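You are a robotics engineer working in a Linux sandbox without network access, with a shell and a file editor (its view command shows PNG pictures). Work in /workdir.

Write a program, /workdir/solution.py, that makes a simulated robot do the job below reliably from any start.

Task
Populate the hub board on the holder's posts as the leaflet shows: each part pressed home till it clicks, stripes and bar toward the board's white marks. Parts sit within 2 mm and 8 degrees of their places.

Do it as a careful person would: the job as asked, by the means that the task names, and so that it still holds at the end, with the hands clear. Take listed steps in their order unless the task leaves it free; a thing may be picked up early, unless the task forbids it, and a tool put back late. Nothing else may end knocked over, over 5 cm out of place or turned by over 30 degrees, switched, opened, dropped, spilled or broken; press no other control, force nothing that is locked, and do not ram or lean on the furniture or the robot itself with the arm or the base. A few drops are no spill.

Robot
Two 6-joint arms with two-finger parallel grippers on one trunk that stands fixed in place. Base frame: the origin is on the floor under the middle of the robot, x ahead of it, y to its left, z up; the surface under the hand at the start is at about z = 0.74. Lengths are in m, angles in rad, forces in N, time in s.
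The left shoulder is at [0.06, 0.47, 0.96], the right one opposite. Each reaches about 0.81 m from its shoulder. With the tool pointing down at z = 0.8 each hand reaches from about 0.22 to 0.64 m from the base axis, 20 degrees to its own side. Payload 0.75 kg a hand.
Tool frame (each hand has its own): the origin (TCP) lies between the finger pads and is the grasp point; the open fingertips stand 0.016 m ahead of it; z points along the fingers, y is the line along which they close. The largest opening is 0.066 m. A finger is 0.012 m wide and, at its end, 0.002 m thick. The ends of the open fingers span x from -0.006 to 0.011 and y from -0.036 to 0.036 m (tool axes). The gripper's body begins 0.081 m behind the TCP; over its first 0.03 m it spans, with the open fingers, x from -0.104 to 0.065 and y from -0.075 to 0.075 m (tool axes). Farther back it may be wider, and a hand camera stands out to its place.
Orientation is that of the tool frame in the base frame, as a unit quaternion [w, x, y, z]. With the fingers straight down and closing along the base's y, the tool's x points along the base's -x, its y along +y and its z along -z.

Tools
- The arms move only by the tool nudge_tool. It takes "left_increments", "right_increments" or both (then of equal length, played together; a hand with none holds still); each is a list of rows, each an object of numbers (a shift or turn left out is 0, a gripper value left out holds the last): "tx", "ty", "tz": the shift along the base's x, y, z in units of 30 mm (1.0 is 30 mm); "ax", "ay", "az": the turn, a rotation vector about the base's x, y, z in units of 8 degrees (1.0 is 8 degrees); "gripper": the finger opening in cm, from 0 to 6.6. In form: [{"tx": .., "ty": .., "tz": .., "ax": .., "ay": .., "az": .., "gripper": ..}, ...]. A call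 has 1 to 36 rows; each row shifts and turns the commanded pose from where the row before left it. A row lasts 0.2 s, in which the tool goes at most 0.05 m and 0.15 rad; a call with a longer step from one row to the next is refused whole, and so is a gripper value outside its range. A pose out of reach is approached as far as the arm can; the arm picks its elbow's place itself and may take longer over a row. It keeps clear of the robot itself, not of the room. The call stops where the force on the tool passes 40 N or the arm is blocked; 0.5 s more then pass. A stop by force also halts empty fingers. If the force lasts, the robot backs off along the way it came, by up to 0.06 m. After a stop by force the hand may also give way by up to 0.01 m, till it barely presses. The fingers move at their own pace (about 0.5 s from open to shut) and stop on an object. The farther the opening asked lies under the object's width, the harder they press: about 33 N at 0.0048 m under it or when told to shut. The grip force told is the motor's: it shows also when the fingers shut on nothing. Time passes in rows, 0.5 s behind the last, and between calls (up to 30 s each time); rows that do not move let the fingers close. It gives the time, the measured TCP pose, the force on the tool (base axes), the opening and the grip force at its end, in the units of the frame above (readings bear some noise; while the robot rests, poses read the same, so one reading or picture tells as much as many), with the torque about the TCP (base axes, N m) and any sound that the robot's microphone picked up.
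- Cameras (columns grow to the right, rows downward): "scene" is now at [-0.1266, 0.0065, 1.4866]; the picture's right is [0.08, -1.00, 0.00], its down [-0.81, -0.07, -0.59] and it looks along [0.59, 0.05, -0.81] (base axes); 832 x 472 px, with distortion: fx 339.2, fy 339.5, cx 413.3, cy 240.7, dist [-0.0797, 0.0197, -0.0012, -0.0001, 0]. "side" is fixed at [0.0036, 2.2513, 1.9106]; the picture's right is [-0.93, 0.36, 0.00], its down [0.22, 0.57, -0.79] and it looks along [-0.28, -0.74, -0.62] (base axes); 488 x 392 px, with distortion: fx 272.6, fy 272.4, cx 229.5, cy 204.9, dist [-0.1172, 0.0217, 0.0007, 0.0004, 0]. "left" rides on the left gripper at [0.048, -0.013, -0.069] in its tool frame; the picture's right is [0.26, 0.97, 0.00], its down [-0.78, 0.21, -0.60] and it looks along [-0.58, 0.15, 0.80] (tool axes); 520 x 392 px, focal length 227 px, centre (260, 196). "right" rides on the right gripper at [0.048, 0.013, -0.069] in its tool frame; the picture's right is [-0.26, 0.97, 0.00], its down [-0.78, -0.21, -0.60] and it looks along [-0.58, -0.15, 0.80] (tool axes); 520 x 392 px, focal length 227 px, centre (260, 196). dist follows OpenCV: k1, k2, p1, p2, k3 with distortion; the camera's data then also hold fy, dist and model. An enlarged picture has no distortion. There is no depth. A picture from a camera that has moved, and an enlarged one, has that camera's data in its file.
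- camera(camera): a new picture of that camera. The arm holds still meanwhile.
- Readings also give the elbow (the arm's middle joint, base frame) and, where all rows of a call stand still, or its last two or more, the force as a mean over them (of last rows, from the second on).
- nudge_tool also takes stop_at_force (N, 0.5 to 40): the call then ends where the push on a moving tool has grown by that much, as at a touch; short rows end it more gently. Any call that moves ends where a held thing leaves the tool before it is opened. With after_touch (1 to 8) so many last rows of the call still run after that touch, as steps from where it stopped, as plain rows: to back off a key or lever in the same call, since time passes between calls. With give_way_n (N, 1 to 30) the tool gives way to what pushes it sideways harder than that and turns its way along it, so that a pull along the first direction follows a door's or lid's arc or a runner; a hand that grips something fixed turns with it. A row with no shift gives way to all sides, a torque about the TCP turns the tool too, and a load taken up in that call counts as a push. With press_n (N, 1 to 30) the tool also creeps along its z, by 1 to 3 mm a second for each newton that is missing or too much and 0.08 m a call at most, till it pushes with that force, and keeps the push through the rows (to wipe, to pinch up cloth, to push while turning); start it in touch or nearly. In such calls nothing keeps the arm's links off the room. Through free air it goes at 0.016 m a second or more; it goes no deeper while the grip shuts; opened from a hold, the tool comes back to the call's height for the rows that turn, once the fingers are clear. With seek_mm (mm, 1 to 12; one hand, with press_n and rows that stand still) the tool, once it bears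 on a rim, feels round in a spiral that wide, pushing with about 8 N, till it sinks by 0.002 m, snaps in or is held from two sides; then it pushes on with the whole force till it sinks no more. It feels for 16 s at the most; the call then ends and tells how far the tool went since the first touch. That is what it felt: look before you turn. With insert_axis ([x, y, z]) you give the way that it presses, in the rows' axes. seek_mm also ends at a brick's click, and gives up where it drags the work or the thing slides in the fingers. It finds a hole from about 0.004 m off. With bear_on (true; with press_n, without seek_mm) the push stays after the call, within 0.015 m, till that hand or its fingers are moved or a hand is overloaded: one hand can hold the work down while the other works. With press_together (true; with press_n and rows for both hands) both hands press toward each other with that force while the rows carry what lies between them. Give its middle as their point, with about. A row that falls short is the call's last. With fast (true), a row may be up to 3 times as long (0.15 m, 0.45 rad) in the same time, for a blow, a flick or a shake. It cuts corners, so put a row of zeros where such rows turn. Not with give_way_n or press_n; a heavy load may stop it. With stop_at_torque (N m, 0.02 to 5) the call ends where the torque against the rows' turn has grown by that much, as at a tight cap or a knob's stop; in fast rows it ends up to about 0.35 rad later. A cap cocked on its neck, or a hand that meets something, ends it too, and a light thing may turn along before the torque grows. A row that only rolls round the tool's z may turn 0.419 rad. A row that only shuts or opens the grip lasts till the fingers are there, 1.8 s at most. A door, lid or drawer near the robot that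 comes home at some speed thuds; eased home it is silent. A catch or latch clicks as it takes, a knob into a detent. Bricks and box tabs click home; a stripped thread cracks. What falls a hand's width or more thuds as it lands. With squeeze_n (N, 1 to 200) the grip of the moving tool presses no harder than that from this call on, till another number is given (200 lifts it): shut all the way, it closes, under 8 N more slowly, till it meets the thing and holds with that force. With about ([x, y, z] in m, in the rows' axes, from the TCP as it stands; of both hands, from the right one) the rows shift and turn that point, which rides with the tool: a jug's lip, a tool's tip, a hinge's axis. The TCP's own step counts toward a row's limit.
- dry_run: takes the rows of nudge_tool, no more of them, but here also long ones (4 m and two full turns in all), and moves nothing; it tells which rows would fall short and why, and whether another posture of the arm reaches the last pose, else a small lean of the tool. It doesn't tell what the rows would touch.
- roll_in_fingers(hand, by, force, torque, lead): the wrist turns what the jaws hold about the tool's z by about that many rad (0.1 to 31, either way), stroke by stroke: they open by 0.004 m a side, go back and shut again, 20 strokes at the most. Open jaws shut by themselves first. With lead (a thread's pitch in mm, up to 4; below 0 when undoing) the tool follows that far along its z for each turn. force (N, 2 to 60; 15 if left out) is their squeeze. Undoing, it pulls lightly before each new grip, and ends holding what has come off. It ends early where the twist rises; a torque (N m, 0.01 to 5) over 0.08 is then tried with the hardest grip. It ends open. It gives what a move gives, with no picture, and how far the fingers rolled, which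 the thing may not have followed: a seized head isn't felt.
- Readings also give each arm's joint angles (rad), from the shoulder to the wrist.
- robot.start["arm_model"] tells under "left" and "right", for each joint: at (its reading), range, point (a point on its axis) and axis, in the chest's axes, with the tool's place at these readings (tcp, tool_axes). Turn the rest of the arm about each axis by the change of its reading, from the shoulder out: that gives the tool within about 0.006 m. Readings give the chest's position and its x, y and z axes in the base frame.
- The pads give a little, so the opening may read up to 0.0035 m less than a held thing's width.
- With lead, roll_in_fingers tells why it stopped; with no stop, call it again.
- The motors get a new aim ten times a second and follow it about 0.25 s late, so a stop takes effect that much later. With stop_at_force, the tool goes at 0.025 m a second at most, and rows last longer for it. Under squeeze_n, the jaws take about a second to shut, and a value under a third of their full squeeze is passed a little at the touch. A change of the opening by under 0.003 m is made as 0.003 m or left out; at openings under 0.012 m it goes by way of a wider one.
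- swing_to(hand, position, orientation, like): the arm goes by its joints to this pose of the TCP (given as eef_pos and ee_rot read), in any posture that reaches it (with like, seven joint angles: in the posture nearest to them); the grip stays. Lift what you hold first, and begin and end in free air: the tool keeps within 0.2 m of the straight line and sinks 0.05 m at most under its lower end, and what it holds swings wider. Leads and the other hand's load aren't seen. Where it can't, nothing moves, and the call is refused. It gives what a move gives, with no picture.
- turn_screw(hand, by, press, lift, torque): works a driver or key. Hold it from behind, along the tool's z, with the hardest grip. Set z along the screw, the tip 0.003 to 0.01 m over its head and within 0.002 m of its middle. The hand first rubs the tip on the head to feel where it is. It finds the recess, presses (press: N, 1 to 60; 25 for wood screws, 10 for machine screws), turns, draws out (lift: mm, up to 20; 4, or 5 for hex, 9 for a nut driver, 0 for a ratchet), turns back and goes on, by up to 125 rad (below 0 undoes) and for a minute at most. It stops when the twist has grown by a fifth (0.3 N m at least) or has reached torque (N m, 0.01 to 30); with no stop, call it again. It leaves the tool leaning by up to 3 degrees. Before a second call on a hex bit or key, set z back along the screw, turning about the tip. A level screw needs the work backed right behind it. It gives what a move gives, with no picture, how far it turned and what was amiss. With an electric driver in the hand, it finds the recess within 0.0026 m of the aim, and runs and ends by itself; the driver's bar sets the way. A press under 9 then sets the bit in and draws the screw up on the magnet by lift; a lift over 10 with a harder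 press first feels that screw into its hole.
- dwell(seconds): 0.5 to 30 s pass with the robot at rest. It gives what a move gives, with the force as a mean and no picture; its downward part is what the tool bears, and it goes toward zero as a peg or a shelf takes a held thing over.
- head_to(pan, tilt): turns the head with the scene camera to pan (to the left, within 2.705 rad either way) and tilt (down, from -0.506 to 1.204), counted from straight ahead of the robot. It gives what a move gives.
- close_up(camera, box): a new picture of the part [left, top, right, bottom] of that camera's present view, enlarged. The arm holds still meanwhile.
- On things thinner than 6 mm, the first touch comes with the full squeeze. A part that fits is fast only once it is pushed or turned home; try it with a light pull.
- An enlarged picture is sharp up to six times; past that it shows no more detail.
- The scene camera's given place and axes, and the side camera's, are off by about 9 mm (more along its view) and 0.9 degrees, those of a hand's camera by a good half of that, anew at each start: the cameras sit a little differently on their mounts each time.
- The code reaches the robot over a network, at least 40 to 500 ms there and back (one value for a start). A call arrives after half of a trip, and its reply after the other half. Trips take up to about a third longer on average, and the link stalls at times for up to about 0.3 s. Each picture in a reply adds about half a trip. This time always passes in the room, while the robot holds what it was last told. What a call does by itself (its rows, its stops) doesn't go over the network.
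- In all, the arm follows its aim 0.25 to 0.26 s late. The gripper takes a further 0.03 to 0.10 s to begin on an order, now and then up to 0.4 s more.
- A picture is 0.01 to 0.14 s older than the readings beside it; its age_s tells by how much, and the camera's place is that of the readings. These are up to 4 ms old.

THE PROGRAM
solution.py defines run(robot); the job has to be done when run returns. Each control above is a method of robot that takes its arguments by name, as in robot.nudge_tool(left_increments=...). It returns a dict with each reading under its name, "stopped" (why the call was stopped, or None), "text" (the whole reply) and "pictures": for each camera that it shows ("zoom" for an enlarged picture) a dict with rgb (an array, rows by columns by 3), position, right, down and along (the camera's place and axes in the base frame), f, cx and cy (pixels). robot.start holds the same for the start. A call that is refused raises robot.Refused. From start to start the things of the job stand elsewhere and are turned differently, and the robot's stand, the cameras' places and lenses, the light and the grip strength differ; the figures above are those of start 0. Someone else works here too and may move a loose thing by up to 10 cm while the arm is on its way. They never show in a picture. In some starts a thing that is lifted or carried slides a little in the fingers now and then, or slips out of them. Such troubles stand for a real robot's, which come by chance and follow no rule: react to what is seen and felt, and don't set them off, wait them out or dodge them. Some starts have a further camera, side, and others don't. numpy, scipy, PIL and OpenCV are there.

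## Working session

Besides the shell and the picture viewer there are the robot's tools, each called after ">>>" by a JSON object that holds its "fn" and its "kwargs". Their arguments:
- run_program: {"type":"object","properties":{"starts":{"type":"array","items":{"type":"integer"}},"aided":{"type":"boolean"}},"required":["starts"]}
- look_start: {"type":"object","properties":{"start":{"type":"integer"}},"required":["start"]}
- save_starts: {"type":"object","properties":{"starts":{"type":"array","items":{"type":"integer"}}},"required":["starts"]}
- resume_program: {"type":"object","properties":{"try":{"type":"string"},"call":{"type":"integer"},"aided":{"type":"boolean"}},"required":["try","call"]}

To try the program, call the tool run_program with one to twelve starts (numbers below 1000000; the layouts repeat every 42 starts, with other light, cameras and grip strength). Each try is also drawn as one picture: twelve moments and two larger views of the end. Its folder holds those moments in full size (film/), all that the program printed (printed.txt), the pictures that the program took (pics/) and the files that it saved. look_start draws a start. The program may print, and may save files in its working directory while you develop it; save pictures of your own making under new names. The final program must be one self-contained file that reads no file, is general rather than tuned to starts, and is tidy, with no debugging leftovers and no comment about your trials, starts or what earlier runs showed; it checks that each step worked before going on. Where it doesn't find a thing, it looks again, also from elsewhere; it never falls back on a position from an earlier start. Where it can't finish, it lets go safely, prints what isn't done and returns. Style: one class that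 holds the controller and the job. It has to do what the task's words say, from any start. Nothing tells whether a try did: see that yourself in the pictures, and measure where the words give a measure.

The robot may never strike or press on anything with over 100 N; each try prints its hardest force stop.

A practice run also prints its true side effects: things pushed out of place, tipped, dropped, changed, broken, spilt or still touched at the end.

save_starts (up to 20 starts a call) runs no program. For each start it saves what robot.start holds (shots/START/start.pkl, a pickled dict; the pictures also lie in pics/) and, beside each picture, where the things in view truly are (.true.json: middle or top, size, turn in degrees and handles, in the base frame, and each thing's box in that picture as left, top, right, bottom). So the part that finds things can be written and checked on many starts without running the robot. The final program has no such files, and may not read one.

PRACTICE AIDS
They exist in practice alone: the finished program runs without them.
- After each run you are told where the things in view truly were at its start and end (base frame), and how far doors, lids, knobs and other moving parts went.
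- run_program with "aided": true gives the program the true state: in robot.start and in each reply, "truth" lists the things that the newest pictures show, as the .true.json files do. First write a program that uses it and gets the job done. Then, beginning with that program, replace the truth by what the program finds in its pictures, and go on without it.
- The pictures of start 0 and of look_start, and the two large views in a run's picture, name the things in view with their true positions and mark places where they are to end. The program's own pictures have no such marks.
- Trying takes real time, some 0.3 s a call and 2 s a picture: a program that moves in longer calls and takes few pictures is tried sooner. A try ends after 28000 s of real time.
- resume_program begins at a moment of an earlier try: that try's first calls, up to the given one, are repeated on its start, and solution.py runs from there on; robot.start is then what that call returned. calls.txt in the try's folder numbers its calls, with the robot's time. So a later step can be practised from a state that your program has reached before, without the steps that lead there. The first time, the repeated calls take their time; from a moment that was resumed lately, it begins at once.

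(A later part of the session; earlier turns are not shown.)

```bash
cd /workdir; cat dev/bot.py
```

```text
import numpy as np, cv2, pickle
from scipy.spatial.transform import Rotation as Rot
from scipy.optimize import least_squares
from vis import *
import board as B
np.set_printoptions(precision=2,suppress=True,linewidth=170)
def lg(R): return Rot.from_matrix(R).as_rotvec()
def Rz(a): c,s=np.cos(a),np.sin(a); return np.array([[c,-s,0],[s,c,0],[0,0,1.]])
def Ry(a): c,s=np.cos(a),np.sin(a); return np.array([[c,0,s],[0,1.,0],[-s,0,c]])
def frame(z,xh): z=unit(z); x=unit(xh-z*(z@xh)); return np.c_[x,np.cross(z,x),z]
SH={'left':np.array([60,470,960.]),'right':np.array([60,-470,960.])}
SG={'left':np.array([-1,1,1,-1,1,-1.]),'right':np.ones(6)}
L1,L2,L3,OFF=305.8,300.0,199.7,0.1961
LO=np.array([-3.054,-1.815,0.035,-3.054,-1.8326,-3.054]); HI=np.array([3.054,1.2217,3.107,3.054,2.199,3.054])
BLO,BHI=-np.array([3,19,6,3.5,3.5,3.5])*1e-3,np.array([3,13,6,3.5,3.5,3.5])*1e-3
RATE=np.array([.06,.03,.1,.01,.02,0]); SLIP=np.array([1.1,1.8,2.5,1.3,1.3,1.5])*1e-3
FAR=np.array([2.5,4,6])*1e-3; HORIZON=3.5
KP=np.array([170,240,330,70,170,30.])*1e3
TIP=np.array([3.,0,16])
HULL=np.array([(x,g*y,z) for x,y,z in((-2,36,16),(8.3,36,16),(-22,75,-72),(20,75,-72),(-22,75,-100),(20,75,-100),(-100,21,-92),(-112,21,-120),(-72,21,-138),(55,21,-69),(63,21,-80),(0,0,32)) for g in(-1,1)])
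def fk(h,q):
    q=q*SG[h]; A=Rz(q[0]); F=A@Ry(q[1]+q[2]); R=F@Rz(q[3])@Ry(q[4])@Rz(q[5])
    return SH[h]+L1*(A@Ry(q[1]+OFF))[:,2]+L2*F[:,2]+L3*R[:,2],R
def ik(h,p,R):
    w=p-L3*R[:,2]-SH[h]; d=np.linalg.norm(w)
    if d>L1+L2-1: return None
    q1=np.arctan2(w[1],w[0]); th=np.arctan2(np.hypot(w[0],w[1]),w[2])
    q2=th-np.arccos((L1*L1+d*d-L2*L2)/(2*L1*d))-OFF; q3=th+np.arccos((L2*L2+d*d-L1*L1)/(2*L2*d))-q2
    M=(Rz(q1)@Ry(q2+q3)).T@R
    q=np.array([q1,q2,q3,np.arctan2(M[1,2],M[0,2]),np.arccos(np.clip(M[2,2],-1,1)),np.arctan2(M[2,1],-M[2,0])])*SG[h]
    return q if (q>LO).all() and (q<HI).all() else None
def jac(h,q,pt=np.zeros(3)):
    p,R=fk(h,q); J=np.zeros((6,6))
    for j in range(6):
        p2,R2=fk(h,q+1e-5*np.eye(6)[j]); W=R2@R.T; J[:,j]=np.r_[p2+R2@pt-p-R@pt,W[2,1],W[0,2],W[1,0]]/1e-5
    return J
def aim(az,tilt,up):
    az,tilt=np.radians([az,tilt]); d=np.array([np.cos(az),np.sin(az),0])
    return frame(-d*np.sin(tilt)-Z_*np.cos(tilt),up*(-d*np.cos(tilt)+Z_*np.sin(tilt)))
SC=np.array([1,1,1,1,1,1,1,1,1,1e3,1e3,1e3,1,1,1,1e3,1e3,1e3])
CAL0={'left':np.array([-11.3,-1.8,-9.5,72.6,-9.6,-4.8,1.8,8,0,0.7,6.5,-9,-4.6,5,11.3,-5.1,3.7,-0.8])*1e-3*SC,
      'right':np.array([-1,0.9,1,6.9,15.2,-28.8,7.5,2.1,-0.3,3.4,-6.8,2.3,-1.2,-0.2,-1,2.8,-1.5,0.6])*1e-3*SC}
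class Bot:
    def __init__(s,robot,cal=CAL0):
        s.robot=robot; s.cal=cal; s.log=[]; s.pics=[]; s.slack={h:np.zeros(6) for h in SH}; s.q={}; s.C={}; s.P={h:np.eye(12)*1e-5 for h in SH}; s.read(robot.start); s.qf=dict(s.q); s.t={h:s.r['t'] for h in SH}; s.last=robot.start
    def read(s,r):
        s.r=r
        for h in SH:
            q=np.array(r[h+'_joint angles'])[[0,1,3,4,5,6]]; p,R=fk(h,q); w=np.r_[[20.]*3,[1/6e-4]*3]
            e=np.r_[np.array(r[h+'_eef_pos'])*1e3-p,lg(Rot.from_quat(np.roll(r[h+'_ee_rot'],-1)).as_matrix()@R.T)]
            A=jac(h,q)*w[:,None]; s.C[h]=np.linalg.inv(A.T@A+np.eye(6)/3e-4**2); s.q[h]=q+s.C[h]@A.T@(e*w)
    def observe(s,h,dq):
        dt=s.r['t']-s.t[h]; s.t[h]=s.r['t']; a=1-np.exp(-RATE*dt); sl=s.slack[h]; dq=np.reshape(dq,(-1,6)); raw=sl+dq.sum(0)
        for d in dq: sl=np.clip(sl+d,1.3*BLO,1.3*BHI)
        r=s.q[h]-s.qf[h]-a*sl; slip=np.abs(r)>SLIP; big=np.abs(dq).sum(0)>BHI-BLO
        F=np.block([[np.eye(6),np.diag(a)],[np.zeros((6,6)),np.diag(1-a)]]); keep=np.tile(~slip,2); P=F@s.P[h]@F.T*np.outer(keep,keep)
        P+=np.diag(np.r_[np.where(slip,1e-2,np.array([.03,.03,.06,.15,.15,.2])*1e-3),np.where(slip,.25*BHI,.08*BHI+.2*np.abs(dq.sum(0)))]**2)
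        K=P[:,:6]@np.linalg.inv(P[:6,:6]+s.C[h]); x=K@r; s.P[h]=P-K@P[:6]; s.qf[h]=s.qf[h]+a*sl+x[:6]
        s.slack[h]=np.where(slip,np.clip(np.where(big,sl,np.sign(r)),BLO,BHI),sl*(1-a)+x[6:])
    def pose(s,h,q=None,pt=np.zeros(3)):
        x=s.cal[h]; p,R=fk(h,(s.q[h] if q is None else q)+x[:6]); A=rv(x[12:15]); return A@(p+R@pt-SH[h])+SH[h]+x[15:18],A@R
    def solve(s,h,p,R,pt=np.zeros(3)):
        x=s.cal[h]; A=rv(x[12:15]); q=ik(h,A.T@(p-R@pt-SH[h]-x[15:18])+SH[h],A.T@R); return None if q is None else q-x[:6]
    def mount(s,h,x=None):
        x=s.cal[h] if x is None else x; g=1 if h=='left' else -1
        return np.array([47.8,-12.9*g,-69.2])+x[9:12],rv(x[6:9])@frame([-0.5772,0.1532*g,0.8021],np.array([0.2566*g,0.9665,0]))
    def gap(s,h): return s.r[h+'_finger_gap']*1e3
    def force(s,h): return np.array(s.r.get(h+'_mean force',s.r[h+'_force']))
    def send(s,h,steps,dq=0,grip=None,hold=1,**kw):
        rows=[dict(zip(('tx','ty','tz','ax','ay','az'),map(float,np.r_[d[:3]/30,d[3:]/np.radians(8)]))) for d in steps]+[{} for _ in range(hold)]
        if grip is not None: rows[0]['gripper']=float(grip)/10
        q0=s.q[h]; s.notes=[]
        for i in range(0,len(rows),36):
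            s.read(s.robot.nudge_tool(**{h+'_increments':rows[i:i+36]},**kw))
            s.notes+=[l for l in s.r['text'].split('\n') if not l.startswith(('t:','left_','right_','chest','head','left joints allow','right joints allow','stops so far'))]
            if s.r['stopped']: break
        s.observe(h,np.zeros(6)+dq)
        s.log.append(dict(h=h,steps=np.array(steps),dq=dq,q0=q0,q=s.q[h],F=s.force(h),T=s.r[h+'_ft_torque'],gap=s.gap(h),t=s.r['t'],notes=s.notes,slack=s.slack[h]))
        for l in s.notes: print('   TEXT',l[:400])
    def follow(s,h,Q,**kw):
        A=[fk(h,q) for q in [s.q[h]]+list(Q)]
        s.send(h,[np.r_[b[0]-a[0],lg(b[1]@a[1].T)] for a,b in zip(A,A[1:])],np.diff(np.r_[[s.q[h]],Q],axis=0),**kw)
    def lead(s,h,q):
        d=q-s.q[h]; return np.clip(np.abs(d)/3e-3,0,1)*(np.where(d>0,BHI,BLO)-s.slack[h])
    def low(s,h,q): p,R=s.pose(h,q); return p[2]+(HULL@R[2]).min()
    def path(s,h,f,step,**kw):
        Q=np.array([f(t) for t in np.linspace(0,1,41)]); A=[fk(h,q) for q in Q]
        L=np.r_[0,np.cumsum([max(np.linalg.norm(a[0]-b[0])/step,np.linalg.norm(lg(a[1]@b[1].T))/.12,np.abs(u-v).max()/.2) for a,b,u,v in zip(A,A[1:],Q,Q[1:])])]
        Q=np.array([f(t) for t in np.interp(np.linspace(0,L[-1],int(L[-1])+2),L,np.linspace(0,1,41))[1:]]); s.follow(h,Q,**kw)
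    def move(s,h,p,R=None,pt=TIP,step=20,**kw):
        p0,R0=s.pose(h,pt=pt); R=R0 if R is None else R; w=lg(R@R0.T); q=s.solve(h,p,R,pt); assert q is not None,'unreachable'; d=s.lead(h,q)
        s.path(h,lambda t:s.solve(h,p0+t*(p-p0),rv(t*w)@R0,pt)+t*d,step,**kw)
    def travel(s,h,p,R,pt=TIP,safe=825,**kw):
        up=safe-s.low(h,s.q[h])
        if up>10: s.move(h,s.pose(h,pt=pt)[0]+up*Z_,None,pt)
        q=s.solve(h,p,R,pt); assert q is not None,'unreachable'; up=max(0,safe-s.low(h,q)); q1=s.solve(h,p+up*Z_,R,pt); q0=s.q[h]; l0=min(safe,s.low(h,q0)); d=s.lead(h,q1)
        def f(t):
            q=q0+t*(q1-q0)
            for i in range(4): q[1]-=max(0,l0+t*(safe-l0)-s.low(h,q))/550
            return q+t*d
        s.path(h,f,35,**kw)
        if up>0: s.move(h,p,R,pt)
    def shift(s,h,d,pt=TIP,hold=1,feed=np.zeros(3),**kw):
        "one step of the fine servo: a pure shift that loads each main joint so that it slides or creeps its share of d"
        q=s.q[h]; G=np.linalg.inv(jac(h,q))[:,:3]; J=jac(h,q+s.cal[h][:6],pt)[:3]; A=rv(s.cal[h][12:15]); sl=s.slack[h]; H=np.linalg.inv(G[:3]); wrist=np.zeros(3)
        for i in range(6):
            e=np.linalg.solve(J[:,:3],A.T@d-J[:,3:]@wrist); v=np.linalg.solve(J[:,:3],A.T@feed); edge=np.where(e>0,BHI[:3],BLO[:3])
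            want=np.where(np.abs(e)>FAR,edge+e-np.sign(e)*FAR*.5,np.clip((e/HORIZON+v)/RATE[:3],.75*BLO[:3],.75*BHI[:3]))
            x=H@(want-sl[:3]); w=(sl+G@x)[3:]; wrist=.5*wrist+.5*(w-np.clip(w,BLO[3:],BHI[3:]))
        n=int(np.linalg.norm(x)/10)+1; s.send(h,[np.r_[x/n,0,0,0]]*n,G@x,hold=hold,**kw)
    def settle(s,h,p,pt=TIP,tol=(.2,.2,.3),n=25,tag=''):
        E=[]
        for i in range(n+1):
            e=p-s.pose(h,pt=pt)[0]; E.append(e)
            if i and (np.abs(E[-2:])<tol).all() or i==n: break
            s.shift(h,e,pt)
        print('settle',tag,i,' '.join('%.1f'%np.linalg.norm(e) for e in E))
    def grip(s,h,mm,**kw): s.send(h,[],grip=mm,hold=3,**kw)
    def shot(s,h,X=None,z=1,name=''):
        p,R=s.pose(h); mp,mR=s.mount(h); tc=p+R@mp; Rc=R@mR
        if z==1: r=s.robot.camera(camera=h); pic=r['pictures'][h]
        else:
            d=(X-tc)@Rc; half=np.array([260,196])/z; c=np.clip(d[:2]/d[2]*227.4+[260,196],half,[520,392]-half)
            r=s.robot.close_up(camera=h,box=np.r_[c-half,c+half].tolist()); pic=r['pictures']['zoom']
        s.last=r; np_,nR=s.mount(h,np.zeros(18)); Rr=np.c_[pic['right'],pic['down'],pic['along']]@nR.T; p,R=fk(h,s.q[h])
        e=np.r_[pic['position']*1e3-Rr@np_-p,lg(Rr@R.T)]; w=np.r_[[20.]*3,[1e4]*3]
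        s.q[h]=s.q[h]+np.linalg.lstsq(np.r_[jac(h,s.q[h])*w[:,None],np.eye(6)/1e-3],np.r_[e*w,np.zeros(6)],rcond=None)[0]
        p,R=s.pose(h); tc=p+R@mp; Rc=R@mR
        pic=dict(pic,position=tc,right=Rc[:,0],down=Rc[:,1],along=Rc[:,2],tool=(p,R),q=s.q[h],h=h,name=name,gap=s.gap(h),truth=r.get('truth'),X=X)
        s.pics.append(pic); return pic
    def truth(s,name,near):
        T=sorted([t for t in (s.last.get('truth') or []) if 'centre' in t],key=lambda t:np.linalg.norm(np.array(t['centre'])*1e3-near))[:1]
        return [{k:v for k,v in t.items() if k not in('box','size')} for t in T]
    def save(s): pickle.dump((s.log,s.pics),open('log.pkl','wb'))
    def board(s,pics,guess):
        obs=[]
        for p in pics:
            b=B.locate(dict(p,position=p['position']/1e3),B.HOLES@B.Rb.T+guess/1e3)
            if b: obs.append((p,(b[3]*1e3-guess),b[4]))
        def res(x): return np.concatenate([(B.proj(p,X@Rz(x[3]).T+x[:3])-U).ravel() for p,X,U in obs])
        r=least_squares(res,np.r_[guess,0]); print('board',r.x,[len(o[1]) for o in obs],'rms',np.std(r.fun)); return r.x[:3],Rz(r.x[3])@B.Rb
ROTS=Rot.random(6000,random_state=0).as_matrix()
def fit(k,pics,X):
    V=[crop(p,X) for p in pics]; M=model(k); R,t,hit,tot=refine(M,*search(M,ROTS,V,X),V); i=np.argmax(hit-.25*tot)
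    print('fit',k,t[i],R[i].T.ravel(),'%.2f'%(hit[i]/tot[i])); return R[i],t[i]
```

```bash
cd /workdir; cat dev/vis.py; cat solution.py
```

```text
import numpy as np, cv2
from scipy.spatial.transform import Rotation as Rot
from scipy.spatial import cKDTree
from scipy import sparse
from scipy.ndimage import map_coordinates
X_,Y_,Z_=np.eye(3)
def unit(v): v=np.asarray(v,float); return v/np.linalg.norm(v,axis=-1,keepdims=True)
def rv(w): return Rot.from_rotvec(w).as_matrix()

# edge rows: x y z, tangent, limb radius, weight
def line(a,b,w=1.,r=0.,step=1.):
    a,b=np.array(a,float),np.array(b,float); L=np.linalg.norm(b-a); n=max(1,round(L/step)); t=(np.arange(n)+.5)/n
    return np.c_[a+t[:,None]*(b-a),np.tile((b-a)/L,(n,1)),np.full(n,r),np.full(n,w*L/n)]
def rect(sx,sy,z,w=1.,x=0,y=0):
    c=[(x+i*sx/2,y+j*sy/2,z) for i,j in((-1,-1),(1,-1),(1,1),(-1,1))]
    return np.vstack([line(c[i-1],c[i],w,step=1.4) for i in range(4)])
def box(sx,sy,z0,z1,w=1.,x=0,y=0):
    return np.vstack([rect(sx,sy,z,w,x,y) for z in(z0,z1)]+[line((x+i*sx/2,y+j*sy/2,z0),(x+i*sx/2,y+j*sy/2,z1),w,step=1.4) for i in(-1,1) for j in(-1,1)])
def ring(r,z,w=1.,x=0,a0=0,a1=2*np.pi):
    n=round(r*(a1-a0)/1.2); a=a0+(np.arange(n)+.5)*(a1-a0)/n; c,s=np.cos(a),np.sin(a)
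    return np.c_[x+r*c,r*s,np.full(n,z),-s,c,0*a,0*a,np.full(n,w*r*(a1-a0)/n)]
def limbs(r,z0,z1,w=1.,x=0,y=0): return np.vstack([line((x,y,z0),(x,y,z1),w,s*r) for s in(-1,1)])
def pins(P,r,L,w=1.5):
    out=[]
    for x,y in P:
        e=limbs(r,-L+.4,-.3,w,x,y); e[:,6]*=np.clip((e[:,2]+L)/2.2+.25,0,1); out.append(e)
    return np.vstack(out)
DIM=dict(fuse=dict(sx=8.3,sy=3.95,h=8.6,r=.38,L=4.4),xtal=dict(sx=10.3,sy=4.,h=13,fx=11.0,fy=4.7,fh=.8,r=.37,L=4.3),
 scap=dict(R=3.95,h=12.,r=.35,L=4.3,a=.61,s0=2.85,s1=11.45),lcap=dict(R=6.15,h=20.2,r=.4,L=4.3,a=.6,s0=3.4,s1=19.7),coil=dict(R=6.,h=14,f=2.5,Rw=5.65,r=.42,L=4.3),
 usb=dict(sx=14.25,sy=6.2,h=14.5,seam=5.55,r=.55,L=4.3,r2=.3,L2=3.5),host=dict(sx=12.,sy=10.8,h=15.55,seam=6.95,r=.58,L=4.3,r2=.32,L2=3.5),jack=dict(sx=9.6,sy=10.,h=14.1,r=.57,L=4.3),
 chip=dict(sx=22.,sy=19.,z0=2.35,z1=3.95,bx=20.3,by=2.54,r=.25,L=5.))
def model(k,d=None):
    d=type('D',(),d or DIM[k]); E=[]; solids=[]
    if k in('fuse','usb','host','jack'):
        E+=[box(d.sx,d.sy,0,d.h)]; solids=[(0,0,0,d.h,d.sx/2,d.sy/2)]
        P={'fuse':[(-2.54,0),(2.54,0)],'usb':[(-6.5,0),(6.5,0)],'host':[(-5.4,0),(5.4,0)],'jack':[(-3.2,0),(3.2,0),(0,3.2)]}[k]; E+=[pins(P,d.r,d.L)]
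        if k=='usb': E+=[pins([(x,2) for x in(-3.5,-1,1,3.5)],d.r2,d.L2),rect(d.sx,d.sy,d.seam,.3)]
        if k=='host': E+=[pins([(x,y) for x in(-1.25,1.25) for y in(1.2,3.4)],d.r2,d.L2),rect(d.sx,d.sy,d.seam,.3)]
    if k=='xtal':
        for sx,sy,z,w in((d.sx,d.sy,d.h,1),(d.fx,d.fy,0,1),(d.fx,d.fy,d.fh,.5)):
            c=(sx-sy)/2; E+=[line((-c,s*sy/2,z),(c,s*sy/2,z),w) for s in(-1,1)]+[ring(sy/2,z,w,c,-np.pi/2,np.pi/2),ring(sy/2,z,w,-c,np.pi/2,1.5*np.pi)]
        c=(d.sx-d.sy)/2; E+=[limbs(d.sy/2,d.fh,d.h,1,s*c) for s in(-1,1)]+[pins([(-2.44,0),(2.44,0)],d.r,d.L)]
        solids=[(0,0,0,d.h,c+.2,d.sy/2),(c,0,0,d.h,d.sy/2,0),(-c,0,0,d.h,d.sy/2,0)]
    if k in('scap','lcap'):
        p=1.75 if k=='scap' else 2.5
        E+=[limbs(d.R,2.5,d.h-.3),ring(d.R-.2,d.h-.1),ring(d.R-.25,.15),pins([(-p,0),(p,0)],d.r,d.L)]
        E+=[line((d.R*np.cos(d.a),s*d.R*np.sin(d.a),d.s0),(d.R*np.cos(d.a),s*d.R*np.sin(d.a),d.s1)) for s in(-1,1)]+[ring(d.R,z,1,0,-d.a,d.a) for z in(d.s0,d.s1)]
        solids=[(0,0,.3,d.h-.2,d.R-.2,0)]
    if k=='coil':
        E+=[ring(d.R,0),ring(d.R,d.h),ring(d.R,d.f),ring(d.R,d.h-d.f),limbs(d.R,0,d.f),limbs(d.R,d.h-d.f,d.h),limbs(d.Rw,d.f,d.h-d.f,.5),pins([(-3.75,0),(3.75,0)],d.r,d.L,2.5)]
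        solids=[(0,0,0,d.f,d.R,0),(0,0,d.h-d.f,d.h,d.R,0),(0,0,0,d.h,d.Rw,0)]
    if k=='chip':
        E+=[box(d.sx,d.sy,d.z0,d.z1)]+[box(d.bx,d.by,0,d.z0,.6,0,s*7.62) for s in(-1,1)]+[pins([(2.54*(i-3.5),s*7.62) for i in range(8) for s in(-1,1)],d.r,d.L,.4)]
        solids=[(0,0,d.z0,d.z1,d.sx/2,d.sy/2)]+[(0,s*7.62,0,d.z0,d.bx/2,d.by/2) for s in(-1,1)]
    E=np.vstack(E); return dict(E=E.astype(np.float32),solids=solids,mid=np.array([0,0,(E[:,2].max()-d.L)/2]))

def hidden(solids,P,D):
    "whether rays from P along D run into a solid"
    out=np.zeros(P.shape[:-1],bool); D=np.where(np.abs(D)<1e-6,1e-6,D); I=1/D; m=.12
    for x,y,z0,z1,a,b in solids:
        t0,t1=(z0+m-P[...,2])*I[...,2],(z1-m-P[...,2])*I[...,2]; lo,hi=np.minimum(t0,t1),np.maximum(t0,t1)
        px,py=P[...,0]-x,P[...,1]-y
        if b:
            for p,s,i in((px,a-m,I[...,0]),(py,b-m,I[...,1])):
                c,w=-p*i,s*np.abs(i); lo,hi=np.maximum(lo,c-w),np.minimum(hi,c+w)
        else:
            A=D[...,0]**2+D[...,1]**2; c=-(px*D[...,0]+py*D[...,1])/A; w2=c*c-(px*px+py*py-(a-m)**2)/A
            w=np.where(w2>0,np.sqrt(np.abs(w2)),-1); lo,hi=np.maximum(lo,c-w),np.minimum(hi,c+w)
        out|=(hi>lo)&(hi>0)
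    return out
def outline(M,R,t,view):
    "image points, normals and visible weights of the model's edges for poses R, t (mm)"
    E=M['E']; c=np.einsum('hi,hij->hj',view['C']-t,R).astype(np.float32); D=c[:,None]-E[:,:3]; T=E[:,3:6]
    P=E[:,:3]+E[:,6:7]*(lambda n:n/(np.linalg.norm(n,axis=-1,keepdims=True)+1e-6))(np.cross(T,D)); w=E[:,7]*~hidden(M['solids'],P,D)
    A=(view['R'].T@R).astype(np.float32).transpose(0,2,1); Y=P@A+((t-view['C'])@view['R']).astype(np.float32)[:,None]; T=T@A
    uv=Y[...,:2]/Y[...,2:]; d=T[...,:2]-uv*T[...,2:]; L=np.linalg.norm(d,axis=-1)+1e-6
    return uv*view['d'],np.stack([-d[...,1],d[...,0]],-1)/L[...,None],w*L,Y
PX,HALF=.125,22.
def crop(pic,X):
    "view centred on X (mm), with sub-pixel edge elements in mm"
    C=pic['position']; Rc=np.c_[pic['right'],pic['down'],pic['along']]; z=unit(X-C); x=unit(np.cross(Rc[:,1],z)); R=np.c_[x,np.cross(z,x),z]; d=np.linalg.norm(X-C)
    n=int(2*HALF/PX); Kv=np.array([[d/PX,0,n/2-.5],[0,d/PX,n/2-.5],[0,0,1]]); Kp=np.array([[pic['f'],0,pic['cx']-.5],[0,pic['f'],pic['cy']-.5],[0,0,1]])
    H=Kp@Rc.T@R@np.linalg.inv(Kv); s=pic['f']/(d/PX); src=pic['rgb'].astype(np.float32)
    if s>1.2: src=cv2.GaussianBlur(src,(0,0),.45*s)
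    img=cv2.warpPerspective(src,H,(n,n),flags=cv2.INTER_CUBIC|cv2.WARP_INVERSE_MAP,borderMode=cv2.BORDER_REPLICATE)
    ok=cv2.erode(cv2.warpPerspective(np.ones(src.shape[:2],np.uint8),H,(n,n),flags=cv2.INTER_NEAREST|cv2.WARP_INVERSE_MAP),np.ones((7,7)))
    g=cv2.GaussianBlur(np.sqrt(np.maximum(img,0)+8),(0,0),max(.9,.9/s)); gx,gy=(cv2.Sobel(g,-1,a,1-a)/8 for a in(1,0))
    xx,yy,xy=(gx*gx).sum(2),(gy*gy).sum(2),(gx*gy).sum(2); th=.5*np.arctan2(2*xy,xx-yy); m=np.sqrt(np.hypot(xx-yy,2*xy))
    v,u=np.nonzero((m>.03)&(ok>0)); c,sn=np.cos(th[v,u]),np.sin(th[v,u]); k=max(1,1/s)
    at=lambda o:map_coordinates(m,[v+o*sn,u+o*c],order=1)
    a,b,m0=at(-1),at(1),m[v,u]; sharp=(m0-np.minimum(at(-3.5*k),at(3.5*k)))*k; noise=np.median(m)*k
    keep=(m0>a)&(m0>=b)&(sharp>max(.05,3*noise))&(sharp>.45*m0*k); o=((a-b)/(2*(a+b-2*m0)-1e-9))[keep]
    c,sn=c[keep],sn[keep]; P=(np.c_[u[keep]+o*c,v[keep]+o*sn]-n/2+.5)*PX; st=np.clip(sharp[keep]/.25,0,1)**.5
    return dict(C=C,R=R,d=d,img=img,ok=ok,P=P,N=np.c_[c,sn],s=st)
def match(view,uv,nrm,lam):
    trees=view.setdefault('trees',{}); key=lambda p,n:np.concatenate([p,lam*(n[...,:1]**2-n[...,1:]**2),2*lam*n[...,:1]*n[...,1:]],-1)
    if lam not in trees: trees[lam]=cKDTree(key(view['P'],view['N']))
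    d,i=trees[lam].query(key(uv,nrm),distance_upper_bound=2*lam); far=~np.isfinite(d); i[far]=0
    return np.where(far,99,d),i
def seen(view,uv):
    i=np.clip((uv/PX+len(view['ok'])/2).astype(int),0,len(view['ok'])-1); return view['ok'][i[...,1],i[...,0]]
def refine(M,R,t,views,sigmas=(1,1,.6,.6,.35,.35,.2,.2)):
    R,t=R.copy(),t.copy()
    for sg in sigmas:
        A=np.zeros((len(R),6,6)); b=np.zeros((len(R),6)); mid=t+R@M['mid']; hit=tot=0
        for v in views:
            uv,nrm,w,Y=outline(M,R,t,v); w=w*seen(v,uv); k=w>0; d=np.full(w.shape,99.); i=np.zeros(w.shape,int); d[k],i[k]=match(v,uv[k],nrm[k],1.5*sg if sg>.3 else .4)
            e=((v['P'][i]-uv)*nrm).sum(-1); g=np.exp(-.5*(d/sg)**2)*v['s'][i]*w
            n3=np.concatenate([nrm,-(nrm*uv).sum(-1,keepdims=True)/v['d']],-1)*(v['d']/Y[...,2:])@v['R'].T
            J=np.concatenate([np.cross(Y@v['R'].T+v['C']-mid[:,None],n3),n3],-1)
            A+=(J*g[...,None]).transpose(0,2,1)@J; b+=np.einsum('hn,hnj->hj',g*e,J); hit=hit+g.sum(1); tot=tot+w.sum(1)
        x=np.linalg.solve(A+np.diag([20,20,20,.5,.5,.5]),b[...,None])[...,0]; R=rv(x[:,:3])@R; t=mid+x[:,3:]-R@M['mid']
    return R,t,hit,tot
def search(M,Rs,views,X,reach=4.5,top=24):
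    "best poses among the rotations Rs with the part's middle near X"
    cell=.75; k=int(reach/cell); n=int(2*HALF/cell); S=0; t=X-Rs@M['mid']; g=np.arange(-k,k+1)
    G=np.stack(np.meshgrid(g,g,g),-1).reshape(-1,3); G=G[np.linalg.norm(G,axis=1)<=k]
    for v in views:
        if v.get('reach')!=reach:
            a=np.arange(8)*np.pi/8; c=(np.arange(n)+.5)*cell-HALF; uv=np.stack(np.meshgrid(c,c),-1)
            d,i=match(v,np.broadcast_to(uv,(8,n,n,2)),np.broadcast_to(np.c_[np.cos(a),np.sin(a)][:,None,None],(8,n,n,2)),1.)
            F=np.pad((np.exp(-.5*(d/.75)**2)*v['s'][i]-.3)*seen(v,uv),((0,0),(k,k),(k,k))).astype(np.float32)
            v['reach'],v['F']=reach,np.lib.stride_tricks.sliding_window_view(F,(2*k+1,)*2,(1,2)).reshape(8*n*n,-1)
        uv,nrm,w,_=outline(M,Rs,t,v); h,j=np.nonzero(w); ij=np.clip(((uv[h,j]+HALF)/cell).astype(int),0,n-1)
        b=np.round(np.arctan2(nrm[h,j,1],nrm[h,j,0])*8/np.pi).astype(int)%8
        T=sparse.csr_matrix((w[h,j].astype(np.float32),(h,(b*n+ij[:,1])*n+ij[:,0])),(len(Rs),8*n*n))
        o=np.round(G@v['R'][:,:2]).astype(int)+k; S=S+(T@v['F'])[:,o[:,1]*(2*k+1)+o[:,0]]
    best=S.max(1); I=[]
    for i in np.argsort(-best)[:40*top]:
        if all(np.sum(Rs[i]*Rs[j])<2.85 for j in I): I.append(i)
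        if len(I)==top: break
    return Rs[I],t[I]+G[S[I].argmax(1)]*cell
def draw(M,R,t,v,z=1):
    im=cv2.resize(np.clip(v['img'],0,255).astype(np.uint8)[:,:,::-1],None,fx=z,fy=z,interpolation=cv2.INTER_CUBIC); uv,nrm,w,_=outline(M,R[None],t[None],v); n=len(im)
    for p,d in zip(uv[0][w[0]>0],nrm[0][w[0]>0]):
        a,b=[tuple((((p+s*.3*np.array([-d[1],d[0]]))/PX*z+n/2-.5)*16).astype(int).tolist()) for s in(-1,1)]; cv2.line(im,a,b,(0,255,0),1,cv2.LINE_AA,4)
    return im
import sys; sys.path.insert(0,'/workdir/dev')
from bot import *
def run(robot):
    c=Bot(robot); h='left'
    try:
        ctr=np.array([469.8,-4.9,768.3])
        c.travel(h,ctr+[40,0,110],aim(130,29,1),grip=66)
        for v in(-36,0,36):
            for u in(-42,0,42): c.shot(h,ctr+[v,-u,0],4,'board')
    finally: c.save()
```

```bash
cd /workdir; cat dev/board.py; cat tmp/cal2.py; cat tmp/sp.py; cat tmp/mont.py; ls tmp; cat runs/021_start0/calls.txt | tail -40 | cut -c1-200
```

```text
from lib import *
from scipy.ndimage import map_coordinates
from scipy.optimize import least_squares
PINS={'fuse':[(-2.54,0),(2.54,0)],'scap':[(-1.75,0),(1.75,0)],'lcap':[(-2.5,0),(2.5,0)],'xtal':[(-2.44,0),(2.44,0)],'coil':[(-3.75,0),(3.75,0)],
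 'usb':[(-6.5,0),(6.5,0),(-3.5,2),(-1,2),(1,2),(3.5,2)],'host':[(-5.4,0),(5.4,0),(-1.25,1.2),(1.25,1.2),(-1.25,3.4),(1.25,3.4)],'jack':[(-3.2,0),(3.2,0),(0,3.2)]}
SEATS=[('xtal',0,16)]+[(k,u,v) for k,v in(('fuse',-23),('scap',-4),('usb',-42)) for u in(-42,-14,14,42)]+[('lcap',-30,17),('coil',30,17),('host',-37,41),('jack',37,41)]
HOLES=np.array([(u+a,v+b,0) for k,u,v in SEATS for a,b in PINS[k]])*1e-3
Rb=np.array([[0,1,0],[-1,0,0],[0,0,1.]])
def campose_board(p,tb,R0=None,t0=None):
    # camera pose in the world from dark holes
    Rc=np.c_[p['right'],p['down'],p['along']] if R0 is None else R0; tc=p['position'] if t0 is None else t0
    X=HOLES@Rb.T+tb
    g=p['rgb'][...,0].astype(np.float32); d=cv2.GaussianBlur(g,(0,0),3)-cv2.GaussianBlur(g,(0,0),1.2)
    def pr(x): 
        Y=(X-tc-x[3:])@(rv(x[:3])@Rc); return Y[:,:2]/Y[:,2:]*p['f']+[p['cx']-.5,p['cy']-.5]
    x=np.zeros(6); uv=pr(x); H,W=g.shape
    best=max(((map_coordinates(d,(uv+[a,b]).T[::-1],order=1).sum(),a,b) for a in range(-14,15) for b in range(-14,15))); uv=uv+best[1:]
    for rad in (3,2,2):
        I=[];U=[]
        for i,(u,v) in enumerate(np.round(uv).astype(int)):
            if not(6<u<W-6 and 6<v<H-6): continue
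            w=d[v-rad:v+rad+1,u-rad:u+rad+1]; b,a=np.unravel_index(w.argmax(),w.shape); a+=u-rad; b+=v-rad
            if d[b,a]<12: continue
            I.append(i); U.append((a+(d[b,a-1]-d[b,a+1])/2/(d[b,a-1]+d[b,a+1]-2*d[b,a]-1e-6),b+(d[b-1,a]-d[b+1,a])/2/(d[b-1,a]+d[b+1,a]-2*d[b,a]-1e-6)))
        s=least_squares(lambda x:(pr(x)[I]-U).ravel(),x,loss='soft_l1',f_scale=0.3,x_scale=[.01]*3+[.001]*3); x=s.x; uv=pr(x)
    return rv(x[:3])@Rc,tc+x[3:],len(I),np.median(np.abs(s.fun))
PINS['chip']=[(2.54*(i-3.5),s*7.62) for i in range(8) for s in(-1,1)]
FOAM={'L':[['fuse','usb','fuse'],['host','fuse','scap'],['usb','scap','fuse']],'R':[['fuse','coil','usb'],['jack','chip','scap'],['scap','usb','fuse']]}
FH={k:np.array([(40*(j-1)+a,42*(1-i)+b,0) for i in range(3) for j in range(3) for a,b in PINS[v[i][j]]])*1e-3 for k,v in FOAM.items()}
def spots(p,r):
    g=np.log(p['rgb'].astype(np.float32).sum(2)+20)
    k=cv2.getStructuringElement(cv2.MORPH_ELLIPSE,(2*int(2*r)+3,)*2)
    gs=cv2.GaussianBlur(g,(0,0),max(0.7,r*.45)); d=cv2.morphologyEx(gs,cv2.MORPH_CLOSE,k)-gs
    m=(d==cv2.dilate(d,np.ones((3,3))))&(d>0.22); m[:3]=m[-3:]=False; m[:,:3]=m[:,-3:]=False
    b,a=np.nonzero(m); c=d[b,a]
    return np.c_[a+.5+(d[b,a-1]-d[b,a+1])/2/(d[b,a-1]+d[b,a+1]-2*c-1e-6),b+.5+(d[b-1,a]-d[b+1,a])/2/(d[b-1,a]+d[b+1,a]-2*c-1e-6)]
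from scipy.spatial import cKDTree
def locate(p,X,Rc=None,tc=None):
    if Rc is None: Rc=np.c_[p['right'],p['down'],p['along']]; tc=p['position']
    ctr=X.mean(0); U=spots(p,0.0007*p['f']/((ctr-tc)@Rc[:,2]))
    if len(U)<8: return None
    d=np.c_[(U-[p['cx'],p['cy']])/p['f'],np.ones(len(U))]@Rc.T; W=(tc+d*((ctr[2]-tc[2])/d[:,2:]))[:,:2]-ctr[:2]
    W=W[np.hypot(*W.T)<.11]; hyp=[]
    if len(W)<8: return None
    for a in np.radians(np.arange(-9,10,1.5)):
        for s in np.arange(.82,1.19,.03):
            Y=(X-ctr)[:,:2]@Rz(a)[:2,:2].T*s; D=(W[:,None]-Y[None]).reshape(-1,2); D=D[np.abs(D).max(1)<.04]
            H=np.bincount((np.floor(D/.002).astype(int)+20)@[40,1],minlength=1600).reshape(40,40).astype(np.float32); H=cv2.blur(H,(2,2)); i=H.argmax()
            hyp.append((H.flat[i],Y+(np.array(divmod(i,40))-20)*.002))
    hyp.sort(key=lambda h:-h[0]); T=cKDTree(U); best=None
    def pr(x,X):
        Y=(X-tc-x[3:])@(rv(x[:3])@Rc); return Y[:,:2]/Y[:,2:]*p['f']+[p['cx'],p['cy']]
    K=np.array([[p['f'],0,p['cx']],[0,p['f'],p['cy']],[0,0,1]])
    for sc,Y in hyp[:25]:
        uv=pr(np.zeros(6),np.c_[Y+ctr[:2],X[:,2]]); r=lg(Rc.T); t=-Rc.T@tc
        for gate in(7,5,4,3,2,1.2,1.2):
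            dd,ii=T.query(uv); ok=dd<gate
            if ok.sum()<8: break
            _,r,t=cv2.solvePnP(X[ok],U[ii[ok]],K,None,np.array(r,float).reshape(3,1),np.array(t,float).reshape(3,1),True); r=r.ravel(); t=t.ravel()
            uv=cv2.projectPoints(X,r,t,K,None)[0][:,0]
        else:
            s=np.exp(-dd**2/0.5).sum()
            if best is None or s>best[0]: best=(s,rv(r).T,-rv(r).T@t,X[ok],U[ii[ok]],np.sqrt(np.mean(dd[ok]**2)))
    return best
import sys; sys.path.insert(0,'dev')
from board import *
def chain(h,Q):
    Q=Q*SG[h]; n=len(Q)
    def RZ(a): c,s=np.cos(a),np.sin(a); o=np.zeros((n,3,3)); o[:,0,0]=o[:,1,1]=c; o[:,1,0]=s; o[:,0,1]=-s; o[:,2,2]=1; return o
    def RY(a): c,s=np.cos(a),np.sin(a); o=np.zeros((n,3,3)); o[:,0,0]=o[:,2,2]=c; o[:,2,0]=-s; o[:,0,2]=s; o[:,1,1]=1; return o
    A=RZ(Q[:,0]); e=SH[h]+(A@RY(Q[:,1]+OFF))[:,:,2]*L1; B=A@RY(Q[:,1]+Q[:,2]); w=e+B[:,:,2]*L2; C=B@RZ(Q[:,3]); R=C@RY(Q[:,4])@RZ(Q[:,5])
    ax=np.stack([A[:,:,2],A[:,:,1],A[:,:,1],B[:,:,2],C[:,:,1],R[:,:,2]],1)*SG[h][None,:,None]
    org=np.stack([SH[h]+0*e,SH[h]+0*e,e,w,w,w],1)
    return w+L3*R[:,:,2],R,ax,org,e,w
def grav(h,Q,cx=-0.012):
    p,R,ax,org,e,w=chain(h,Q); tau=np.zeros((len(Q),6))
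    for m,c,last in((0.79,SH[h]+.68*(e-SH[h]),1),(0.32,e+.35*(w-e),2),(0.41,e+.84*(w-e),2),(0.9,w+R@[cx,0,0.085],5)):
        t=np.einsum('njk,njk->nj',np.cross(c[:,None]-org,[0,0,-9.81*m]),ax); tau[:,:last+1]+=t[:,:last+1]
    return tau
D={}
for st in(0,10,13):
    L=[o for o in pickle.load(open(f'tmp/cal{st}.pkl','rb')) if len(o['X'])>=20]
    for h in SH:
        S=[o for o in L if o['h']==h]
        for o in S:
            p=o['pic']; o['Rc']=np.c_[p['right'],p['down'],p['along']]
            Rt=o['Rc']@tool([-0.5767,0.1524*(1 if h=='left' else -1),0.8026],[0.256*(1 if h=='left' else -1),0.9667,0]).T
            pt=p['position']-Rt@(np.array([0.0478,-0.0130 if h=='left' else 0.0130,-0.0692]))
            o['q']=ik(h,pt,Rt)
        S=[o for o in S if o['q'] is not None]; D[st,h]=S
def model(h,Q,x,use):
    Qt=Q+x[:6]
    if 'g' in use: Qt=Qt+grav(h,Q)*x[12:18]
    if 's' in use: Qt=Qt+np.tanh(grav(h,Q)/0.05)*x[24:30]
    if 'e' in use: Qt=Qt+np.sin(Q)*x[30:36]+np.cos(Q)*x[36:42]
    p,R=chain(h,Qt)[:2]
    if 'b' in use: B=rv(x[18:21]); p=(p-SH[h])@B.T+SH[h]+x[21:24]; R=B@R
    s=1 if h=='left' else -1
    Rc=R@rv(x[6:9])@tool([-0.5767,0.1524*s,0.8026],[0.256*s,0.9667,0]); return Rc,p+R@(np.array([0.0478,-0.013*s,-0.0692])+x[9:12])
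def resid(h,S,x,f,use):
    Rc,tc=model(h,np.array([o['q'] for o in S]),x,use)
    Rt=np.array([o['R'] for o in S]); tt=np.array([o['t']+f[o['tgt']] for o in S]); ctr=np.array([o['X'].mean(0)+f[o['tgt']] for o in S])
    loc=np.einsum('nji,nj->ni',Rt,ctr-tt); e=np.einsum('nij,nj->ni',Rc,loc)+tc-ctr
    return np.c_[e*1e3,np.degrees(Rot.from_matrix(Rc@Rt.transpose(0,2,1)).as_rotvec())]
if __name__=='__main__':
  for use in('','g','gs','gb','gsb','gsbe'):
    keys=list(D)
    def fun(y):
        f=np.r_[np.zeros(3),y[:6]].reshape(3,3); X=y[6:].reshape(len(keys),42)
        return np.concatenate([(resid(k[1],D[k],x,f,use)*[1,1,1,2,2,2]).ravel() for k,x in zip(keys,X)]+[X.ravel()*3])
    s=least_squares(fun,np.zeros(6+42*len(keys)),loss='soft_l1',f_scale=.5,max_nfev=12); y=s.x; f=np.r_[np.zeros(3),y[:6]].reshape(3,3)
    print(repr(use),'foam',y[:6]*1e3)
    for k,x in zip(keys,y[6:].reshape(-1,42)):
        r=resid(k[1],D[k],x,f,use); print('  ',k,len(r),np.round(1.48*np.median(np.abs(r),0),2),end=' ')
        if use in('gs',): print('\n    off',np.round(x[:6]*1e3,1),'cam',np.round(x[6:12]*1e3,1),'g',np.round(x[12:18]*1e3,1),'s',np.round(x[24:30]*1e3,1),end='')
        print()
import sys; sys.path.insert(0,'dev'); sys.path.insert(0,'tmp')
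from ctl import *
from mont import mont
import glob
d=sorted(glob.glob('runs/*'))[-1] if len(sys.argv)<2 or sys.argv[1]=='-' else sys.argv[1]
L,P=pickle.load(open(d+'/log.pkl','rb'))
a=int(sys.argv[2]) if len(sys.argv)>2 else 0; b=int(sys.argv[3]) if len(sys.argv)>3 else 99
P=P[a:b]
cv2.imwrite('tmp/m.png',mont([p['rgb'][::-1,::-1,::-1].copy() for p in P],4,480,[p['name'] for p in P]))
import sys,cv2,numpy as np
def mont(ims,cols,w=None,labels=None):
    if w: ims=[cv2.resize(i,(w,int(i.shape[0]*w/i.shape[1])),interpolation=cv2.INTER_AREA if w<i.shape[1] else cv2.INTER_CUBIC) for i in ims]
    H=max(i.shape[0] for i in ims); W=max(i.shape[1] for i in ims)
    rows=(len(ims)+cols-1)//cols
    out=np.zeros((rows*H,cols*W,3),np.uint8)
    for k,i in enumerate(ims):
        y,x=(k//cols)*H,(k%cols)*W
        out[y:y+i.shape[0],x:x+i.shape[1]]=i
        if labels: cv2.putText(out,labels[k],(x+3,y+14),0,0.45,(255,0,255),1)
    return out
if __name__=='__main__':
    cols=int(sys.argv[1]); w=int(sys.argv[2]); fs=sys.argv[3:]
    cv2.imwrite('/workdir/tmp/m.png',mont([cv2.imread(f) for f in fs],cols,w,[f.split('/')[-1][:-4] for f in fs]))
a.png
a.py
boardtop.npy
cal0.pkl
cal1.py
cal10.pkl
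cal13.pkl
cal2.py
cal3.py
cal4.py
dist.py
f1.pkl
f1.py
f2.pkl
f2.py
f3.py
foamL.npy
foamR.npy
g.py
g2.py
g3.py
g4.py
g5.py
g6.py
g7.py
g8.py
g9.py
id.py
id2.py
m.png
m1.png
mont.py
mos.pkl
plot.py
r5.py
rect.py
rect2.py
rect3.py
rect4.py
sp.py
state.pkl
steps.npy
steps.py
x.npy
x2.npy
88 129.3 s nudge_tool
89 130.5 s nudge_tool
90 131.6 s nudge_tool
91 132.8 s nudge_tool
92 133.9 s nudge_tool
93 135.1 s nudge_tool
94 136.2 s nudge_tool
95 136.5 s close_up
96 138.2 s nudge_tool
97 138.4 s close_up
98 140.7 s nudge_tool
99 140.9 s close_up
100 142.8 s nudge_tool
101 150.3 s nudge_tool
102 151.7 s nudge_tool
103 152.8 s nudge_tool
104 154.0 s nudge_tool
105 155.2 s nudge_tool
106 156.3 s nudge_tool
107 157.5 s nudge_tool
108 158.6 s nudge_tool
109 159.8 s nudge_tool
110 161.1 s nudge_tool
111 162.2 s nudge_tool
112 163.5 s nudge_tool
113 164.7 s nudge_tool
114 165.8 s nudge_tool
115 166.9 s nudge_tool
116 168.1 s nudge_tool
117 169.3 s nudge_tool
118 170.4 s nudge_tool
119 171.6 s nudge_tool
120 172.8 s nudge_tool
121 173.9 s nudge_tool
122 175.1 s nudge_tool
123 176.2 s nudge_tool
124 176.5 s close_up
125 180.1 s nudge_tool
126 181.5 s nudge_tool
127 181.8 s close_up
```

View /workdir/start0/pics/000_scene.png

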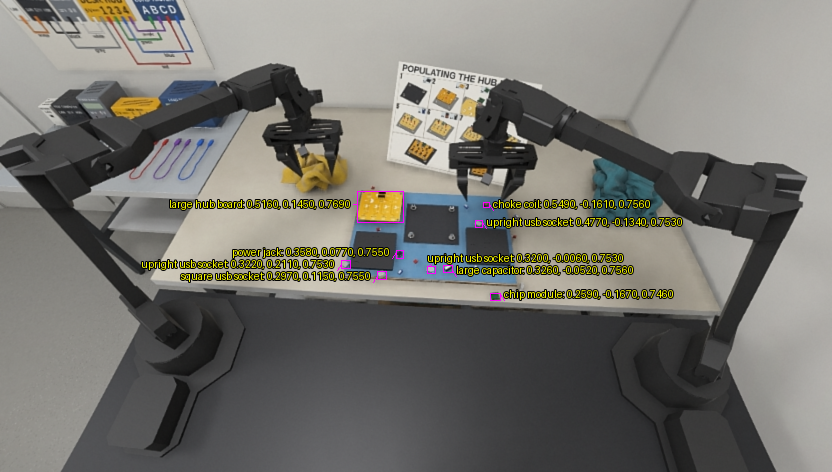

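```bash
cd /workdir; for r in 019 020 021 022 023; do echo == $r; cut -c1-330 runs/${r}_start0/printed.txt | tail -12; done
```

```text
== 019
   TEXT stops so far: 2, the hardest at 49 N
   TEXT stops so far: 2, the hardest at 49 N
   TEXT stops so far: 2, the hardest at 49 N
   TEXT stops so far: 2, the hardest at 49 N
   TEXT stops so far: 2, the hardest at 49 N
   TEXT stops so far: 2, the hardest at 49 N
   TEXT stops so far: 2, the hardest at 49 N
   TEXT stops so far: 2, the hardest at 49 N
settle  14 0.0,0.4,-2.9 -0.6,1.5,-2.8 0.0,0.9,-0.9 1.2,-0.6,2.3 1.4,-1.1,2.2 -0.6,-0.2,-0.7 -0.9,0.0,-0.8 -0.8,0.1,-0.4 0.3,-0.2,0.7 0.6,-0.6,0.9 0.7,-0.6,0.8 -0.3,0.6,-0.6 -0.2,0.6,-0.6 -0.3,0.6,-0.6 -0.5,0.3,-0.4 F [ 3.6 -4.7  0.6]
rot err [ 17.39 -43.74 -25.8 ]
   TEXT stops so far: 2, the hardest at 49 N
[469.9   -4.91 768.3 ] [-0.01  1.    0.   -1.   -0.01  0.    0.    0.    1.  ] [ 1.84 -6.48 14.99] [-0.01  0.58 -0.82  1.    0.03  0.01  0.03 -0.82 -0.58]
== 020
board [469.79  -4.89 768.23  -0.  ] [37, 34] rms 0.10355853837739129
fit fuse [441.01 139.   755.58] [-0.96 -0.28 -0.01 -0.04  0.09  1.   -0.27  0.96 -0.09] 0.83
settle  2 0.8,-0.7,-2.9 1.0,-0.9,0.2 0.1,0.3,0.8 F [-6.1  3.9  3. ]
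settle  14 0.1,0.3,-3.2 -1.1,0.7,-2.6 -2.7,1.1,-1.6 -2.6,0.9,-1.5 -2.4,0.8,-1.5 -1.8,0.4,-1.6 -1.8,0.2,-1.8 -1.9,-0.0,-1.9 -1.9,0.1,-2.0 -2.0,-0.1,-2.1 -2.2,-0.2,-2.3 -2.2,-0.4,-2.3 -2.2,-0.5,-2.4 -2.3,-0.4,-2.3 -2.4,-0.7,-2.4 F [ 8.9 -0.1 23. ]
gap 7.0 32.8 [ 0.25 -0.1   1.58]
in hand [ 3.87  0.46 17.62] [-0.03  0.64 -0.77  1.   -0.01 -0.06 -0.05 -0.77 -0.64]
rot err [-0.43 -0.07 -0.16] [ 1.13  0.88  1.36 -1.26  0.82  1.94]
settle  5 1.6,-1.4,-4.8 0.5,-0.1,0.3 0.1,0.5,-0.1 -0.5,0.4,-0.6 -0.6,0.3,-0.3 -0.4,0.2,-0.2 F [ 0.7 -3.3 -0.5]
settle  2 -0.4,0.2,-3.7 -0.5,0.2,-1.7 -0.1,0.0,-0.1 F [ 0.4 -1.6  2.8]
rot err [ 0.12  0.3  -0.6 ]
[469.79  -4.89 768.23] [-0.  1.  0. -1. -0.  0.  0.  0.  1.] [ 3.87  0.46 17.62] [-0.03  0.64 -0.77  1.   -0.01 -0.06 -0.05 -0.77 -0.64]
== 021
board [469.77  -4.88 768.29  -0.  ] [37, 34] rms 0.10966042240611065
fit fuse [345.2   29.7  751.01] [-0.73 -0.69 -0.03  0.01 -0.05  1.   -0.69  0.73  0.04] 0.66
settle  10 0.8,0.2,-3.8 0.8,-1.4,0.8 0.1,-2.1,1.4 -0.5,0.3,0.3 1.2,-0.1,1.7 1.8,0.3,1.9 -1.1,-0.4,1.0 -1.4,0.8,-1.7 -0.8,1.5,-2.9 -0.4,0.6,-1.7 0.2,-0.1,0.6 F [ 1.1 -0.4  3.3]
settle  4 0.2,-0.1,-3.4 1.0,-1.1,0.2 0.7,-0.8,0.3 0.5,-0.5,0.3 0.3,-0.0,0.4 F [-4.7  8.1  7.1]
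gap 7.4 32.9 [ 0.5  -1.   -0.34]
in hand [ 2.85 -0.33 19.46] [-0.01  0.69 -0.72  1.    0.02  0.    0.02 -0.72 -0.69]
rot err [ 0.07  0.17 -0.07] [ 1.12  0.89  1.26 -1.09  0.89  1.76]
settle  6 -0.6,-0.8,-7.9 1.8,-1.8,2.6 0.8,0.4,0.5 -0.4,0.5,-0.0 -0.2,0.5,0.2 0.5,0.5,0.5 -0.2,-0.1,0.4 F [ 0.7 -3.  -3.9]
settle  14 -0.2,-0.1,-2.6 -1.7,0.8,-3.1 -1.1,-1.1,0.8 -0.9,-1.1,0.8 0.5,-1.1,0.7 1.3,-0.1,0.5 0.9,1.0,0.3 0.9,1.1,0.4 1.0,1.1,0.7 1.0,0.9,0.6 -2.5,-2.2,0.5 0.4,-0.5,0.4 0.4,-0.6,0.2 -0.3,0.9,-1.2 -1.0,1.4,-1.7 F [ 1.7 -5.   0.1]
rot err [-0.12  0.07  0.08]
[469.77  -4.88 768.29] [-0.  1.  0. -1. -0.  0.  0.  0.  1.] [ 2.85 -0.33 19.46] [-0.01  0.69 -0.72  1.    0.02  0.    0.02 -0.72 -0.69]
== 022
a kin [ 0.67 -0.56  6.53] seen [-0.52 -0.15  5.53] [0.01 0.   1.  ] [0.47] F [ 0.82 -2.48  0.64] 7.4
   TEXT the left tool went since the first touch: [-0.0005, 0.0003, -0.0008]
seek kin [ 2.33 -1.48  4.61] seen [ 1.27 -1.12  4.12] [-0.06  0.    1.  ] [0.34] F [-0.52  0.7  10.8 ] 7.4
   TEXT stopped in row 8 (left hand): the force on the tool passed its limit at 40 N (the readings are from after the stop); the commanded pose is now the measured one
press kin [ 7.35 -3.55  2.74] seen [ 5.2  -3.19  3.85] [ 0.16 -0.01  0.99] [0.43] F [-10.78  14.61  24.44] 7.4
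open kin [ 7.39 -4.02  2.94] seen [ 6.03 -3.67  4.19] [0.11 0.06 0.99] [0.17] F [ 0.61 -2.28 -0.51] 14.4
up kin [ 7.79 -4.14 20.83] seen [ 9.62 -3.93 20.66] [-0.02  0.02  1.  ] [0.16] F [ 4.2 -8.8 -6.4] 14.4
== 023
```

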